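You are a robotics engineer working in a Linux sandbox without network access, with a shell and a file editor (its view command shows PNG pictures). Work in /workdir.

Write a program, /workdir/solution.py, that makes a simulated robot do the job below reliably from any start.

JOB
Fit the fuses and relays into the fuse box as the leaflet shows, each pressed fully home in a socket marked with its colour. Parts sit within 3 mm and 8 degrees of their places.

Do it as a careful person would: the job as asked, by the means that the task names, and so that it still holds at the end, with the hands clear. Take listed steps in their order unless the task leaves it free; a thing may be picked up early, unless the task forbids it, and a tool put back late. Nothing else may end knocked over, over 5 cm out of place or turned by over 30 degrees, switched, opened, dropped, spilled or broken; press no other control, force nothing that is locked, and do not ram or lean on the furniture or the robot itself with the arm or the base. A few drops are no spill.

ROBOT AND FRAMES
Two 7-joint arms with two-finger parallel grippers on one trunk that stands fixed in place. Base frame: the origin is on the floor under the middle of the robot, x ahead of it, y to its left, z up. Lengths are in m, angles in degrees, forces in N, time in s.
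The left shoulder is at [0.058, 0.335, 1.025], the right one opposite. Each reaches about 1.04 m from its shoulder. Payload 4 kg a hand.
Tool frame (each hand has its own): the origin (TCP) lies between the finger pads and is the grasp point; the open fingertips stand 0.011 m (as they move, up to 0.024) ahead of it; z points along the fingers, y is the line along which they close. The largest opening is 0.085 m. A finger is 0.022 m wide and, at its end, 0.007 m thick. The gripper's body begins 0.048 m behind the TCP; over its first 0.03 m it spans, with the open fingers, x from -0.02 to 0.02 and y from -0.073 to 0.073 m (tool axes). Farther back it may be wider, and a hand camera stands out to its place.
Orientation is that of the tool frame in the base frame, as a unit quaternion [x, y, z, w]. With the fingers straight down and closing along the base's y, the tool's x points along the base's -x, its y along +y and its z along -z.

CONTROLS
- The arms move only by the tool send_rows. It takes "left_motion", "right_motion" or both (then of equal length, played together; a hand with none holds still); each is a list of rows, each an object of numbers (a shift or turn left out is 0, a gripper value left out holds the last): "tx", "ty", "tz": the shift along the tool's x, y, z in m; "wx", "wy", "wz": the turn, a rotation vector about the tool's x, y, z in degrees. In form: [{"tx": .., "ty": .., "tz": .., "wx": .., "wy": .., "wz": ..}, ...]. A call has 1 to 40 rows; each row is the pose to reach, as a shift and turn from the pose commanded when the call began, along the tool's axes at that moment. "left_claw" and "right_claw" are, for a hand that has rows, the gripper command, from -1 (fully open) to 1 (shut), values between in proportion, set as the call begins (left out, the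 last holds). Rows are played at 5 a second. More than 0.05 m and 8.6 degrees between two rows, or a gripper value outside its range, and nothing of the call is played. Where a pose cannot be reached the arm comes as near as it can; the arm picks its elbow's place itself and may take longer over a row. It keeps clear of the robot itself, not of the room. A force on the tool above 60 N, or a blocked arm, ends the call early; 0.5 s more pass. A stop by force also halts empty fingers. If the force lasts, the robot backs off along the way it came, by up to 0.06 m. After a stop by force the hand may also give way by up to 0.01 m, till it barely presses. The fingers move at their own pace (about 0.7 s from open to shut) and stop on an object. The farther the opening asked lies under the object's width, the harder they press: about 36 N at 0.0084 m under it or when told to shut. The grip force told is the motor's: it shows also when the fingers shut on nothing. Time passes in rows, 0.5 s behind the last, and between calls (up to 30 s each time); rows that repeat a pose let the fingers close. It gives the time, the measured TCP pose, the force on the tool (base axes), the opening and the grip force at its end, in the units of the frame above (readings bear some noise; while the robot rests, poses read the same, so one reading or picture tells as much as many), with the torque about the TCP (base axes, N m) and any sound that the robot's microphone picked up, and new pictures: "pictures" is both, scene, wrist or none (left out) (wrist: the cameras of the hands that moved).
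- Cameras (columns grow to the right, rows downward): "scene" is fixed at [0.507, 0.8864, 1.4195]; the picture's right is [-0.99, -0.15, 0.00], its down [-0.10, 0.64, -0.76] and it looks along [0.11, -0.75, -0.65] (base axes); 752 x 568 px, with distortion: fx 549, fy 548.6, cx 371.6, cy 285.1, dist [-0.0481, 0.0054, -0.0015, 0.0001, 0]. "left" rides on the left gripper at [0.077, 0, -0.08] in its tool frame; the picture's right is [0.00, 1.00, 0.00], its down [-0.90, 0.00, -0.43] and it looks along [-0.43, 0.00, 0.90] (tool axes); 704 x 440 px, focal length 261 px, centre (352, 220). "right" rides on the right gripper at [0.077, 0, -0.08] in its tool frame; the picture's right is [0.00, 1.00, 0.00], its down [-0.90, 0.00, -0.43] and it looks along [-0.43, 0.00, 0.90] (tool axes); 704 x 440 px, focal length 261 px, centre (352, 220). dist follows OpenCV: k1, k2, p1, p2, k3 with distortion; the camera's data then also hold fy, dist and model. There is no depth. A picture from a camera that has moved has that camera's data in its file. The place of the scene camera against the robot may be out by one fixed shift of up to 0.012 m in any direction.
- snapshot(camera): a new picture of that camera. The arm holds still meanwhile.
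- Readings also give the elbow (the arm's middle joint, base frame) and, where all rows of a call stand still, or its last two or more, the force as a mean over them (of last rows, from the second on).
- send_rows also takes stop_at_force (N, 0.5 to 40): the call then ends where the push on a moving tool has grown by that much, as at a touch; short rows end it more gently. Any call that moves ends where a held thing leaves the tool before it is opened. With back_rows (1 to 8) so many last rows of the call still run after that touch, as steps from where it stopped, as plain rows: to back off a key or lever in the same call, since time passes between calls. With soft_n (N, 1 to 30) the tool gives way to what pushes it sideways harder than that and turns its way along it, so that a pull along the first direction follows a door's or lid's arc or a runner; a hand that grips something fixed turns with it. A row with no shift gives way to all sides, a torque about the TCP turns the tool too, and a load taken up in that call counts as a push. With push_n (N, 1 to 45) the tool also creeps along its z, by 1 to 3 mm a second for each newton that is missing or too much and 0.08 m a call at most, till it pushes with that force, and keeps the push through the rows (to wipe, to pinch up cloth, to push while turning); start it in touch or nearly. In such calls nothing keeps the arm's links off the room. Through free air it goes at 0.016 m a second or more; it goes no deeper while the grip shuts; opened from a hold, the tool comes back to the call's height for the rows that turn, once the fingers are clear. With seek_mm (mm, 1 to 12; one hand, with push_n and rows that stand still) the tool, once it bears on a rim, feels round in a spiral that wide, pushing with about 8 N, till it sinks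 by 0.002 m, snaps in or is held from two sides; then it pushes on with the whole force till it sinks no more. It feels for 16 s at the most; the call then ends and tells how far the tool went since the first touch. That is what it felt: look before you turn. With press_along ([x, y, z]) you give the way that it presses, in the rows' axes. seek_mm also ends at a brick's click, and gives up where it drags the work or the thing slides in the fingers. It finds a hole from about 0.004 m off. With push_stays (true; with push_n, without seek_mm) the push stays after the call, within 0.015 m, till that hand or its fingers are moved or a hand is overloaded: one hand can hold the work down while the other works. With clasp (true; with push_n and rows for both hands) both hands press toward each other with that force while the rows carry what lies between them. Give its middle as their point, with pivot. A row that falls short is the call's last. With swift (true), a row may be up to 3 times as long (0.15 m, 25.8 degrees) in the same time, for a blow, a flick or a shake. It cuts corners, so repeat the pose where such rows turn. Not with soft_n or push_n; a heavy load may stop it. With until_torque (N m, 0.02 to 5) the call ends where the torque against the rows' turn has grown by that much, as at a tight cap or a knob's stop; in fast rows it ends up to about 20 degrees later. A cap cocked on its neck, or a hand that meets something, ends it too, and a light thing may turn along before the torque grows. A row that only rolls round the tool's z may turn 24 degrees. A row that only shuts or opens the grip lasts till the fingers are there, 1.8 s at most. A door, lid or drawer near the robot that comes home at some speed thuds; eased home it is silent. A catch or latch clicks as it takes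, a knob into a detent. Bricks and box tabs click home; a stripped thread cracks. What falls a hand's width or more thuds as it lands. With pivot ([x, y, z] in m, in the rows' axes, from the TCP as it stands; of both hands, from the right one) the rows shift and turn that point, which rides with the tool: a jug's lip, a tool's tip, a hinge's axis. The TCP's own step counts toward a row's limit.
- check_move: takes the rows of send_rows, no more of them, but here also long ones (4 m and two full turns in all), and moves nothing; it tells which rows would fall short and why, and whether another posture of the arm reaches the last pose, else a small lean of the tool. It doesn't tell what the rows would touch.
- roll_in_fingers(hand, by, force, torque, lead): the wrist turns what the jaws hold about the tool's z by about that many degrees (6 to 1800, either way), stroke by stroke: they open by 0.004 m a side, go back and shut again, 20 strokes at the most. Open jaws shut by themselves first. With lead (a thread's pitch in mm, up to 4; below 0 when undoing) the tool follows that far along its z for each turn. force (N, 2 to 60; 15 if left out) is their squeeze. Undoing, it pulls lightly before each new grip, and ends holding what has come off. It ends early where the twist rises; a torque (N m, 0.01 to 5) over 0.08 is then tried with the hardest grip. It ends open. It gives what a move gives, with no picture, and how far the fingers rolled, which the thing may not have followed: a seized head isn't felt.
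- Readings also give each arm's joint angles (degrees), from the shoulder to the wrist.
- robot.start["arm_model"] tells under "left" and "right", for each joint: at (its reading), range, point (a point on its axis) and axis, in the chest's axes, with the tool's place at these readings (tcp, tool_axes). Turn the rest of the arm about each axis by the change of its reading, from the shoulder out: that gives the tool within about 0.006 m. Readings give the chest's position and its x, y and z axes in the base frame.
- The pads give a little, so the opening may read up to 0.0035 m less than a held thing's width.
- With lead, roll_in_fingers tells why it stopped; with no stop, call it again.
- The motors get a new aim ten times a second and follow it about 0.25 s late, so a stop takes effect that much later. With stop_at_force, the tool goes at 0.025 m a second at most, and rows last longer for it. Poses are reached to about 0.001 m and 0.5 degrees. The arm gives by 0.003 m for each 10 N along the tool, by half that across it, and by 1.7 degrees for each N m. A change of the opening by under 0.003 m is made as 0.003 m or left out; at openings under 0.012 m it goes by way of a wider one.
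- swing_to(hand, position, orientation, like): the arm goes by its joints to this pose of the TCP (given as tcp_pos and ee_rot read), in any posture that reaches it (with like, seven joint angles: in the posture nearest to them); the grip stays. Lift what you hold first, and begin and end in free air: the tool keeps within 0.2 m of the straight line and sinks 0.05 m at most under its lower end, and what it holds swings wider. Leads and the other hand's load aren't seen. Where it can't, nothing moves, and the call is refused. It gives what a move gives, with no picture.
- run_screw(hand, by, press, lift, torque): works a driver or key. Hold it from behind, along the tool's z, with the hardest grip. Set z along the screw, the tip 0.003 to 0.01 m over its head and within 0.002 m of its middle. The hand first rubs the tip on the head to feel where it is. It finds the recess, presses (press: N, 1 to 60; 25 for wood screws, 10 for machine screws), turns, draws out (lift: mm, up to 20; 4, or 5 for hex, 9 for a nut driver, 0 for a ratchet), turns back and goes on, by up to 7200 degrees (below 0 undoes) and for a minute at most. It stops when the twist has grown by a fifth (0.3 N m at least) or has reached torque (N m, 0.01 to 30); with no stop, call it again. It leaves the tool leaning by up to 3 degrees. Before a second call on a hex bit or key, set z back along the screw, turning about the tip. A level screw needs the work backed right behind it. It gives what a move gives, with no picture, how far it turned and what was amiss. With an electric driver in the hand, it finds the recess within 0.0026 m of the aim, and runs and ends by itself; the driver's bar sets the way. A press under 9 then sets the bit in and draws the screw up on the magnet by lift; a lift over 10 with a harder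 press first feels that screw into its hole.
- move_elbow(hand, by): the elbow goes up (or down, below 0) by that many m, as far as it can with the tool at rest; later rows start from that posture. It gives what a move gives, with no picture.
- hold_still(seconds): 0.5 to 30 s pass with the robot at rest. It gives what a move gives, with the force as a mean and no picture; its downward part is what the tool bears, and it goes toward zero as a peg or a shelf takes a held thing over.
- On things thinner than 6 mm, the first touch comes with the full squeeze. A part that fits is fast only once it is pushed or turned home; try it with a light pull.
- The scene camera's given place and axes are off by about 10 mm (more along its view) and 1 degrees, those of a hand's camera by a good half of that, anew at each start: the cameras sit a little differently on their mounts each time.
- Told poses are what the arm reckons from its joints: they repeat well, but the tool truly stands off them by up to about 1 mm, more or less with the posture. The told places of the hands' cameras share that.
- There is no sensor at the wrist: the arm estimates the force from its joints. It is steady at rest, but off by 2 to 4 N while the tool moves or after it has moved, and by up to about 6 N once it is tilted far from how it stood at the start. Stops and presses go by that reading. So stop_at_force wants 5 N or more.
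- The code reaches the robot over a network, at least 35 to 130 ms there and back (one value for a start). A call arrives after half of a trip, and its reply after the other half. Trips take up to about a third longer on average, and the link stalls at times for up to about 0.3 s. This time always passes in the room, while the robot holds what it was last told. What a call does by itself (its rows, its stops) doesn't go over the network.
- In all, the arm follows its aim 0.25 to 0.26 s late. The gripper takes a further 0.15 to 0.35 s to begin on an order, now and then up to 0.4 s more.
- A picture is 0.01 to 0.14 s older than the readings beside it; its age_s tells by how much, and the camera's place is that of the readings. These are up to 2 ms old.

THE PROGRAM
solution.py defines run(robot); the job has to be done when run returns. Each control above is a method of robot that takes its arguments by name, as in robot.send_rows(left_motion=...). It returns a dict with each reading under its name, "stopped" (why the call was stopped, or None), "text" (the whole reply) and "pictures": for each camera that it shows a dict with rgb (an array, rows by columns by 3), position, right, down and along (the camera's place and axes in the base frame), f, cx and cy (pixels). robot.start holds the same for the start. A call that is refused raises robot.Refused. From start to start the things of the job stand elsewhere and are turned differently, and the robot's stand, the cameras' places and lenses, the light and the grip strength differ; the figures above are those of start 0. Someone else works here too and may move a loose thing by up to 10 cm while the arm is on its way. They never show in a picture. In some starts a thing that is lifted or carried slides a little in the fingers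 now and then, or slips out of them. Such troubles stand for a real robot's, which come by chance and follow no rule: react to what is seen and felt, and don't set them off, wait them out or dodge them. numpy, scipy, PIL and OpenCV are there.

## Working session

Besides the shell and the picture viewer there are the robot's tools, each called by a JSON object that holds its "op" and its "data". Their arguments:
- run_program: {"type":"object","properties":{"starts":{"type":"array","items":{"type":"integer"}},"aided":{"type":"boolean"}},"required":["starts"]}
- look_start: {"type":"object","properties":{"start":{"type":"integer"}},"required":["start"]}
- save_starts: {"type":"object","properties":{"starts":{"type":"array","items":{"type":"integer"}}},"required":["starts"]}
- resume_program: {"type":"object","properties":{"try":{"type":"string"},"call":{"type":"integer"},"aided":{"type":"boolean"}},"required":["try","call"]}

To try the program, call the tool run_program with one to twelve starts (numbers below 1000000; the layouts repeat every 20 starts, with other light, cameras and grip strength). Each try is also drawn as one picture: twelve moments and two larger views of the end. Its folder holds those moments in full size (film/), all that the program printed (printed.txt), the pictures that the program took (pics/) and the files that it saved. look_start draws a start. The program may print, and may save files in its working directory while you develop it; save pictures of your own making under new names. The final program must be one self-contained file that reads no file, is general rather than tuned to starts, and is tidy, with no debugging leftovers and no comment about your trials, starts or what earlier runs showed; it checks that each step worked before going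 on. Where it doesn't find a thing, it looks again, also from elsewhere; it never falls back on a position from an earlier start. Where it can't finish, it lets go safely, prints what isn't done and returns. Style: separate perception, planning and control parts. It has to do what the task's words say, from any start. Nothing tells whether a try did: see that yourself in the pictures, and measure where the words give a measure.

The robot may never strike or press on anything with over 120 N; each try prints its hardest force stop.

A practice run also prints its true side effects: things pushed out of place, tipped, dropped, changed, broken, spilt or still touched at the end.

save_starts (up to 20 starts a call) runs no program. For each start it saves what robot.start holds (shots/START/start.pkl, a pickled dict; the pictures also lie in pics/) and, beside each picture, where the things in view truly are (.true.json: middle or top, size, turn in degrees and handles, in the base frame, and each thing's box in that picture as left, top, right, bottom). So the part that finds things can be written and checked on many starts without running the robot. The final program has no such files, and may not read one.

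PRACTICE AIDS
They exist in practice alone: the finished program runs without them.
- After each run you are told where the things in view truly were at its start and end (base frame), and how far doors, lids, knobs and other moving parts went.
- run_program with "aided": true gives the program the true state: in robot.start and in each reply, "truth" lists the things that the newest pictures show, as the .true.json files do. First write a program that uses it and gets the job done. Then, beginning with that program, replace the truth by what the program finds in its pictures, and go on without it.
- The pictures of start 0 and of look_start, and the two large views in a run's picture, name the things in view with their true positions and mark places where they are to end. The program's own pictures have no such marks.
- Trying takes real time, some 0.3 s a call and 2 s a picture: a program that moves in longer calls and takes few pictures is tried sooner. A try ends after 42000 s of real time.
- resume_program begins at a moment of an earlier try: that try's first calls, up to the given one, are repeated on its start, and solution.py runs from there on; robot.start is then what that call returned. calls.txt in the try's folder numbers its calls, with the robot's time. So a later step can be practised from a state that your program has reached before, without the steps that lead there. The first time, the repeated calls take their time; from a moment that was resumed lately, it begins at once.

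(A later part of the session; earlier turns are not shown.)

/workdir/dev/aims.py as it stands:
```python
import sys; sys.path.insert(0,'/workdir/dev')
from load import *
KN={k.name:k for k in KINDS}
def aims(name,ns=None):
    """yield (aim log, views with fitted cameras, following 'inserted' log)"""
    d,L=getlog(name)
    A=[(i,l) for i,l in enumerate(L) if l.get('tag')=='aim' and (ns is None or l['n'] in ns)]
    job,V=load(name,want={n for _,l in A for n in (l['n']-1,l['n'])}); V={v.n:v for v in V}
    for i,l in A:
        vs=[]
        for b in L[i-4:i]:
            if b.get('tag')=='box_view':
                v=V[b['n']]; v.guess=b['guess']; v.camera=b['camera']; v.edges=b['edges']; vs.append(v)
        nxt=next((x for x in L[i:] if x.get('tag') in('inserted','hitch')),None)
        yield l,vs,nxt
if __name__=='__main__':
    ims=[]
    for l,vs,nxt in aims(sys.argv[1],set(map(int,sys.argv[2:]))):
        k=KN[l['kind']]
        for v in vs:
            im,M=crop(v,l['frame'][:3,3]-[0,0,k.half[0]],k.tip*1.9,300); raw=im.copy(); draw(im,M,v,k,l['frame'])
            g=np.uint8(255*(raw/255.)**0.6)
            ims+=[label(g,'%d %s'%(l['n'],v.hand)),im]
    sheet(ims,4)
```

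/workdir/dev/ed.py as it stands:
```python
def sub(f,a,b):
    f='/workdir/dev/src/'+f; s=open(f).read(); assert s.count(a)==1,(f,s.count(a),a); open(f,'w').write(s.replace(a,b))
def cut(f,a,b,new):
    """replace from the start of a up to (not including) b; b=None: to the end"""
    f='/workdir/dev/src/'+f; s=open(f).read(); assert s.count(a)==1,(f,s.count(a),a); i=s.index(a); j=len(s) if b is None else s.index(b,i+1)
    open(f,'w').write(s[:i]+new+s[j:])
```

```bash
cd /workdir; python3 dev/evs.py 013_start4 | cut -c1-420
```

```text
 SURVEY@91:18 
91 MOVE purple relay r (-38 -314 -7)[h136 t12 dn>h30 t12 dn] hov0.62 1.3mm 0d low z-0.5 w28.0/27.8 lai z-0.3 
104 FIT purple relay r (71 -368 -18)[h30 t60 up>h0 t30 dn] hov0.64 1.4mm 0d low z0.9 w28.0/27.8 r81 l83 aim@119 0.73 (-0.3 -0.0 -0.8)(-0.0 -0.0 -0.0) 2.9:5 4.4:7 5.4:11 6.0:14 6.5:17 7.2:20 10.5:21* IN miss(0.2 -0.0 1.7) l84 seat 1.4 0.67 
132 MOVE yellow relay r (47 -227 -13)[h38 t0 up>h-33 t0 dn] hov0.72 1.0mm 1d low z-0.5 w28.0/27.8 SWING lai z0.1 
154 FIT yellow relay r (71 -368 -18)[h30 t60 up>h0 t30 dn] hov0.81 1.2mm 0d low z0.6 w28.0/27.8 r131 l130 aim@169 0.77 (-0.3 -0.1 -0.7)(0.0 -0.1 0.0) 3.3:4 4.1:7 6.1:11 6.5:13 7.0:17 7.5:20 9.5:21 11.9:24* IN miss(0.5 -0.7 1.0) l131 seat 0.4 0.80 
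183 MOVE green relay r (49 -174 -14)[h-16 t6 up>h-0 t6 up] SWING hov0.70 1.0mm 1d low z-0.2 w28.0/27.8 lai z0.9 
205 FIT green relay r (55 -360 -18)[h0 t60 up>h0 t30 dn] hov0.68 1.0mm 0d low z0.9 w28.0/27.8 r80 l127 aim@220 0.68 (1.3 -0.1 1.6)(-0.0 -0.2 0.0) 4.0:5 4.9:8 6.4:10 6.9:13 7.5:17 7.9:20 8.5:23 11.7:23* IN miss(-0.2 -0.6 1.2) l158 seat 1.0 0.58 
234 MOVE grey relay r (106 -296 -14)[h52 t12 dn>h-150 t12 dn] SWING hov0.65 0.5mm 0d low z0.5 w28.0/27.8 lai z0.5 
256 FIT grey relay r (-48 -468 -23)[h30 t60 up>h0 t30 dn] hov0.63 1.0mm 0d low z0.9 w28.0/27.8 r133 l55 aim@270 0.61 (2.7 -0.1 -0.9)(-0.0 -0.8 -0.0) 2.1:5 BLOCKED miss(-0.8 0.0 10.4) r138 l95 aim@277 0.70 (0.3 0.1 0.3)(-0.0 -0.7 -0.0) 1.4:7 BLOCKED miss(0.3 1.5 12.8) r133 lNone aim@284 0.68 (0.5 -0.0 1.1)(-0.0 -0.3 0.0) 4.2:4 5.0:8 5.7:11 7.2:14 7.7:17 8.2:20 8.5:24 8.8:26 13.0:25* IN miss(0.5 0.1 0.1) l143 seat 0.8 
299 MOVE red large fuse r (-38 -377 -15)[h166 t6 dn>h30 t6 dn] SWING hov0.73 1.8mm 0d low z0.5 w28.0/28.2 lai z0.1 
321 FIT red large fuse r (74 -387 -18)[h30 t60 up>h90 t30 dn] hov0.66 0.8mm 0d low z0.9 w28.0/28.2 r96 l117 aim@336 0.56 (0.3 -0.0 -0.5)(0.0 0.3 -0.0) 4.7:5 8.1:7 8.9:10 10.9:11 14.0:12* IN miss(-0.4 0.2 -0.0) l121 seat 0.3 0.74 
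347 FIT orange large fuse r (-134 -292 -14)[h6 t42 up>h90 t48 dn] hov0.78 0.6mm 0d low z0.9 w28.4/28.2 r165 l130 aim@361 0.60 (0.9 -0.1 -0.9)(-0.0 0.2 0.0) 4.8:5 6.2:8 8.6:10 9.8:16 10.2:20 14.6:18* IN miss(0.5 -0.3 -0.3) l140 seat 0.5 0.78 
373 MOVE orange large fuse r (9 -155 -14)[h-84 t6 dn>h-0 t6 dn] SWING hov0.59 0.6mm 0d low z0.4 w28.0/28.2 lai z0.4 
395 FIT orange large fuse r (57 -281 -18)[h-0 t60 up>h90 t30 dn] hov0.70 0.5mm 0d low z0.8 w28.0/28.2 r49 l105 aim@410 0.65 (-0.0 -0.1 0.1)(-0.0 -0.3 -0.0) 3.6:5 6.3:6 7.5:8 8.9:11 12.2:13* IN miss(0.3 0.2 1.3) l102 seat 0.7 0.76 
421 MOVE blue large fuse r (112 -224 -14)[h-47 t12 dn>h-150 t12 dn] SWING hov0.75 0.5mm 0d low z0.6 w28.0/28.2 lai z0.4 
443 FIT blue large fuse r (-62 -467 -23)[h30 t60 up>h90 t30 dn] hov0.76 0.2mm 0d low z0.6 w28.0/28.2 r50 l89 aim@457 0.57 (-0.0 0.2 -0.0)(0.0 0.0 -0.0) 3.8:6 4.9:9 7.9:10 8.4:16 9.2:20 13.2:19* IN miss(-0.0 0.1 0.9) l87 seat 0.2 0.62 
469 FIT yellow fuse l (98 341 -18)[h72 t60 up>h-90 t30 dn] hov0.74 0.6mm 0d low z0.9 w19.2/19.0 l157 r164 aim@484 0.64 (0.0 -0.3 -0.2)(-0.0 -0.3 -0.0) 3.1:5 3.3:11 4.5:13 8.3:12* IN miss(0.0 0.1 0.9) r197 seat 0.7 0.76 
494 MOVE tan fuse l (-128 46 -15)[h-48 t0 up>h-33 t0 dn] hov0.64 1.1mm 0d low z1.0 w19.2/19.0 lai z0.3 
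507 FIT tan fuse l (-138 32 -18)[h30 t60 up>h-90 t30 dn] hov0.72 1.1mm 0d low z1.4 w19.2/19.0 l154 r180 aim@522 0.62 (0.1 -0.3 0.0)(-0.0 -0.2 -0.0) 2.1:7 BLOCKED miss(0.8 0.4 6.3) l149 r180 aim@529 0.56 (-0.0 -0.0 -0.0)(-0.0 -0.3 -0.0) 2.6:6 BLOCKED miss(0.5 1.2 5.9) l147 r179 aim@536 0.59 (-0.1 -0.0 0.0)(0.0 -9.2 -0.0) 2.8:5 3.1:10 3.2:14 5.5:16 8.7:18* IN miss(0.1 -0.7 0.1) r218 seat -0.6 0.69 
547 FIT green fuse l (50 287 -18)[h6 t60 up>h-90 t30 dn] hov0.79 1.3mm 0d low z1.3 w19.2/19.0 l149 r182 aim@561 0.55 (-0.3 0.0 -0.7)(-0.0 -0.3 0.0) 2.4:7 BLOCKED miss(0.7 0.1 6.0) l138 r177 aim@568 0.55 (0.0 -0.3 -0.2)(-0.0 -0.1 -0.0) 2.5:5 BLOCKED miss(0.9 1.4 5.9) l142 r183 aim@575 0.57 (-0.2 -0.2 0.7)(-0.0 -8.4 0.0) 2.5:5 BLOCKED miss(0.7 -0.6 5.6) l135 r154 aim@582 0.57 (-0.3 -0.1 0.3)(-0.0 -0.1 -0.0) 2.0:5 BLOCK
603 FIT green fuse l (50 289 -18)[h6 t60 up>h-90 t30 dn] hov0.76 0.7mm 0d low z1.5 w19.2/19.0 l143 r181 aim@617 0.57 (-0.1 -0.4 -0.5)(-0.0 -0.3 -0.0) 2.3:6 BLOCKED miss(0.7 0.2 6.4) l131 r176 aim@624 0.51 (0.1 -0.1 -0.2)(-0.0 -0.3 0.0) 2.5:6 BLOCKED miss(0.3 1.5 6.0) l140 r179 aim@631 0.58 (-0.2 -0.0 0.3)(0.0 -8.1 0.0) 2.1:6 BLOCKED miss(0.3 -1.9 6.0) l133 r165 aim@638 0.55 (-0.3 -0.0 0.2)(-0.0 -0.2 0.0) 2.1:7 BLOCKE
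668 FIT green fuse l (49 289 -18)[h5 t60 up>h-90 t30 dn] hov0.79 0.9mm 0d low z1.2 w19.2/19.0 l149 r182 aim@682 0.60 (-0.6 -0.3 -0.3)(-0.0 -0.3 0.0) 2.9:6 3.0:10 3.1:13 3.9:17 4.0:22 8.5:20* IN miss(-0.3 0.2 -0.2) r212 seat 0.1 0.61 
694 MOVE red fuse l (20 395 -15)[h-52 t0 up>h-33 t0 dn] hov0.69 1.7mm 0d low z1.0 w19.2/19.0 lai z0.8 
707 FIT red fuse l (-138 213 -18)[h30 t60 up>h-90 t30 dn] hov0.79 0.7mm 0d low z1.3 w19.2/19.0 l115 r170 aim@722 0.62 (-1.1 -0.3 -0.7)(-0.0 -0.2 0.0) 2.2:7 BLOCKED miss(0.5 -0.2 5.8) l103 r170 aim@729 0.61 (0.1 -0.2 -0.2)(-0.0 -0.3 0.0) 2.4:6 BLOCKED miss(0.7 1.2 5.3) l104 r171 aim@736 0.53 (-0.0 -0.1 -0.0)(-0.0 -0.4 0.0) 2.8:8 2.9:10 2.8:16 3.0:19 8.4:18* IN miss(-0.7 -1.4 -0.0) r197 seat -1.7 0.56 
747 MOVE blue fuse l (-130 352 -15)[h142 t0 dn>h-123 t0 dn] hov0.73 1.9mm 0d low z0.9 w19.2/19.0 lai z0.8 
760 FIT blue fuse l (-133 374 -18)[h-60 t60 up>h-90 t30 dn] hov0.83 1.1mm 0d low z0.8 w19.2/19.0 l87 r159 aim@775 0.62 (-1.0 -0.2 -0.4)(-0.0 -0.2 -0.0) 2.7:7 2.9:11 3.4:16 8.0:14* IN miss(-0.6 -0.2 0.6) r162 seat 0.1 0.71 
785 MOVE green fuse l (98 235 -14)[h41 t6 up>h-150 t6 up] hov0.73 0.4mm 0d low z0.8 w19.2/19.0 SWING lai z0.5 
807 FIT green fuse r (-139 213 -18)[h30 t60 up>h90 t30 dn] hov0.76 1.3mm 0d low z1.2 w19.2/19.0 r74 l158 aim@823 0.62 (-0.6 -0.0 -0.4)(0.0 -0.2 -0.0) 3.4:6 4.1:12 4.1:15 6.2:17 9.0:18* IN miss(0.5 -0.2 0.2) l188 seat 0.2 0.68 
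834 FIT yellow fuse l (-130 271 -13)[h149 t42 dn>h-90 t48 up] hov0.56 3.5mm 1d 
837 MOVE yellow fuse l (-134 274 -15)[h169 t0 up>h-63 t0 up] hov0.66 4.3mm 1d 
841 FIT yellow fuse l (-129 271 -14)[h149 t42 dn>h-90 t48 up] HITCH@841 the left arm does not reach there 
843 FIT yellow fuse l (-129 271 -14)[h149 t42 dn>h-90 t48 up] HITCH@843 the left arm does not reach there 
844 FIT yellow fuse l (-129 271 -14)[h149 t42 dn>h-90 t48 up] HITCH@844 the left arm does not reach there 
844 FIT yellow fuse l (-129 271 -14)[h149 t42 dn>h-90 t48 up] HITCH@844 the left arm does not reach there 
844 FIT yellow fuse l (-129 271 -14)[h149 t42 dn>h-90 t48 up] HITCH@844 the left arm does not reach there 
844 FIT yellow fuse l (-129 271 -14)[h149 t42 dn>h-90 t48 up] HITCH@844 the left arm does not reach there
```

```bash
cd /workdir && for s in 0 9 13; do echo == $s; python3 dev/evs.py 013_start$s | cut -c1-400; done
```

```text
== 0
 SWING SURVEY@98:18 
98 MOVE purple relay r (-119 -29 -14)[h179 t6 dn>h-30 t6 dn] hov0.58 0.8mm 0d low z-0.5 w27.9/27.8 lai z0.1 
111 FIT purple relay r (72 -292 -16)[h-30 t54 up>h0 t36 dn] hov0.69 1.1mm 0d low z0.5 w27.9/27.8 r26 l52 aim@126 0.68 (-0.5 0.1 0.1)(0.0 -0.4 0.0) 3.0:7 3.8:10 5.3:14 5.8:17 6.8:21 7.3:26 9.5:28 11.0:29* IN miss(0.1 0.1 2.3) l69 seat -0.2 0.62 
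140 FIT yellow relay l (-134 -371 -18)[h-9 t60 up>h0 t30 dn] SWING HITCH@163 the left arm refused: it found no way there; nothing moved 
163 FIT yellow relay l (-134 -371 -18)[h-9 t60 up>h0 t30 dn] SWING HITCH@186 the left arm refused: it found no way there; nothing moved 
186 FIT yellow relay l (-134 -371 -18)[h-9 t60 up>h0 t30 dn] SWING HITCH@209 the left arm refused: it found no way there; nothing moved 
209 FIT yellow relay l (-134 -371 -18)[h-9 t60 up>h0 t30 dn] SWING HITCH@232 the left arm refused: it found no way there; nothing moved 
232 FIT yellow relay l (-134 -371 -18)[h-9 t60 up>h0 t30 dn] SWING HITCH@255 the left arm refused: it found no way there; nothing moved 
255 FIT yellow relay l (-134 -371 -18)[h-9 t60 up>h0 t30 dn] SWING HITCH@278 the left arm refused: it found no way there; nothing moved 
278 FIT yellow relay l (-134 -371 -18)[h-9 t60 up>h0 t30 dn] SWING HITCH@301 the left arm refused: it found no way there; nothing moved 
301 FIT yellow relay l (-134 -371 -18)[h-9 t60 up>h0 t30 dn] SWING HITCH@324 the left arm refused: it found no way there; nothing moved
== 9
 SURVEY@92:18 
92 FIT purple relay l (-143 -376 -18)[h1 t60 up>h0 t30 dn] hov0.70 0.4mm 0d low z1.3 w28.1/27.8 l55 r54 aim@107 0.74 (-0.3 -0.1 -1.0)(-0.0 0.3 -0.0) 2.9:7 4.8:10 5.6:14 6.3:16 7.1:19 9.0:22 10.8:22* IN miss(-0.2 0.5 1.6) r54 seat 2.0 0.81 
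120 FIT yellow relay r (-56 -214 -1)[h74 t48 up>h0 t42 dn] hov0.81 0.2mm 0d low z0.3 w28.1/27.8 SWING HITCH@150 the right arm refused: it found no way there; nothing moved lai z0.3 SWING HITCH@179 the right arm refused: it found no way there; nothing moved 
179 FIT yellow relay r (-56 -215 -1)[h75 t48 up>h0 t42 dn] hov0.80 0.5mm 0d low z0.7 w28.1/27.8 SWING HITCH@209 the right arm refused: it found no way there; nothing moved lai z-0.2 SURVEY@239:17 
239 FIT yellow relay r (-56 -214 -1)[h75 t48 up>h0 t42 dn] hov0.77 0.3mm 0d low z0.1 w28.1/27.8 r110 l99 aim@253 0.76 (-0.1 0.3 -0.1)(0.0 -0.5 -0.0) 2.9:5 3.9:9 5.4:10 6.0:15 6.4:16 7.1:19 7.6:23 10.6:25* IN miss(0.3 -0.1 1.8) l87 seat 1.5 0.83 
267 FIT green relay l (-118 -301 -16)[h-108 t54 up>h0 t36 dn] hov0.73 0.2mm 0d low z0.7 w28.1/27.8 l72 r164 aim@283 0.75 (-0.4 0.0 -1.2)(-0.0 -0.0 0.0) 3.2:5 4.0:8 4.9:12 6.2:14 6.5:17 7.4:23 7.8:27 8.0:29 12.2:29* IN miss(-0.1 0.4 0.7) r192 seat 0.8 0.74 
298 MOVE grey relay r (120 -240 -13)[h-30 t30 dn>h120 t30 dn] hov0.64 0.7mm 0d low z0.4 w28.1/27.8 lai z0.2 
312 FIT grey relay l (-117 -487 -21)[h-60 t54 up>h0 t36 dn] hov0.68 1.5mm 0d low z0.9 w28.1/27.8 l55 r118 aim@328 0.74 (-0.7 0.0 -1.7)(0.0 -0.1 0.0) 3.3:7 3.7:10 5.5:12 5.9:15 6.6:19 7.1:24 7.6:26 8.0:30 12.0:30* IN miss(-0.3 -0.2 1.0) r121 seat 0.2 0.73 
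343 MOVE red large fuse r (-54 -395 -15)[h-84 t10 up>h75 t10 up] hov0.80 0.6mm 0d low z-0.2 w34.4/39.6 lai z0.8 
357 FIT red large fuse l (72 -352 -17)[h-30 t54 up>h-90 t36 dn] hov0.68 4.2mm 15d 
362 FIT red large fuse r (72 -352 -17)[h-15 t54 up>h90 t36 dn] hov0.71 0.4mm 0d low z0.7 w28.1/28.2 r124 l128 aim@378 0.65 (0.0 -0.0 -0.3)(0.0 0.2 -0.0) 4.9:3 7.5:4 8.4:8 10.4:8 13.5:10* IN miss(-0.1 0.7 -0.0) l132 seat 0.4 0.79 
389 MOVE orange large fuse r (32 -334 -16)[h93 t0 dn>h-90 t0 dn] hov0.78 0.9mm 0d low z-0.2 w34.4/34.1 SWING HITCH@405 the right arm refused: it found no way there; nothing moved lai z0.0 SURVEY@429:13 
429 MOVE orange large fuse r (32 -335 -16)[h-43 t0 up>h-90 t0 dn] hov0.78 0.2mm 0d low z0.3 w34.0/34.1 SWING HITCH@443 the right arm refused: it found no way there; nothing moved lai z12.4 SURVEY@467:13 
467 MOVE orange large fuse r (32 -334 -16)[h-42 t0 up>h-90 t0 dn] hov0.38 7.9mm 1d HITCH@470 the orange large fuse is not where it was seen SURVEY@489:13 
489 MOVE orange large fuse r (32 -334 -16)[h-42 t0 up>h-90 t0 dn] hov0.40 3.3mm 7d HITCH@492 the orange large fuse is not where it was seen SURVEY@511:13 
511 MOVE orange large fuse r (32 -334 -16)[h-42 t0 up>h-90 t0 dn] hov0.40 3.2mm 7d HITCH@514 the orange large fuse is not where it was seen
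== 13
 SURVEY@89:18 
89 MOVE blue fuse l (124 164 -14)[h-78 t42 dn>h-120 t42 dn] hov0.68 1.2mm 0d low z0.4 w19.2/19.0 lai z-0.1 
102 FIT purple relay r (-165 -376 -12)[h178 t31 dn>h0 t42 up] hov0.68 0.8mm 0d low z-0.6 w27.9/27.8 r65 l80 aim@116 0.66 (0.3 -0.1 2.0)(-0.0 -11.5 0.0) 7.4:-0 10.9:-1 11.4:6 11.3:10 11.5:13 11.3:18 11.6:21 11.6:25 11.6:29 12.3:34 15.4:34 15.9:38 STOP@131 15.8:2 HITCH@131 the push was stopped (stopped in row 3 (right hand): the arm was block lai z0.3 SURVEY@156:18 
156 FIT purple relay r (-192 -377 -17)[h2 t50 up>h0 t42 dn] hov0.58 0.1mm 1d low z-0.6 w27.9/27.8 SWING r74 l80 aim@174 0.62 (4.5 -0.0 1.4)(-0.0 29.8 -0.0) 2.0:7 BLOCKED miss(1.1 1.6 15.2) rNone l70 aim@181 0.68 (0.3 0.0 -0.0)(-0.0 0.3 0.0) -0.4:4 BLOCKED miss(-0.7 0.3 20.3) rNone l70 aim@188 0.72 (-0.2 -0.0 -0.6)(-0.0 0.1 0.0) STOP@190 2.0:7 BLOCKED miss(0.5 0.6 17.7) rNone l69 aim@195 0.70 (0.4 
```

```bash
cd /workdir && wc -l dev/src/*.py && ls dev runs
```

```text
  300 dev/src/a_model.py
  242 dev/src/b_box.py
  378 dev/src/c_parts.py
  227 dev/src/d_kin.py
  262 dev/src/e_plan.py
  222 dev/src/f_arm.py
  363 dev/src/g_job.py
 1994 total
dev:
aims.py
ba.py
ba0.pkl
base.py
build.py
cache
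cache.py
cam.py
creep.py
debug.py
dump.py
ed.py
ev.py
evs.py
exp1.py
g0.py
kin.py
load.py
mont.py
pl.py
plall.sh
show.py
sol.py
src
stats.py

runs:
002_start0
003_start0
004_start0
005_start0
007_start1
007_start3
008_start1
008_start10
008_start12
008_start16
008_start18
008_start19
008_start3
008_start5
008_start6
008_start7
009_start0
009_start11
009_start13
009_start14
009_start15
009_start17
009_start2
009_start4
009_start8
009_start9
010_start0
011_start0
012_start0
013_start0
013_start13
013_start4
013_start9
```

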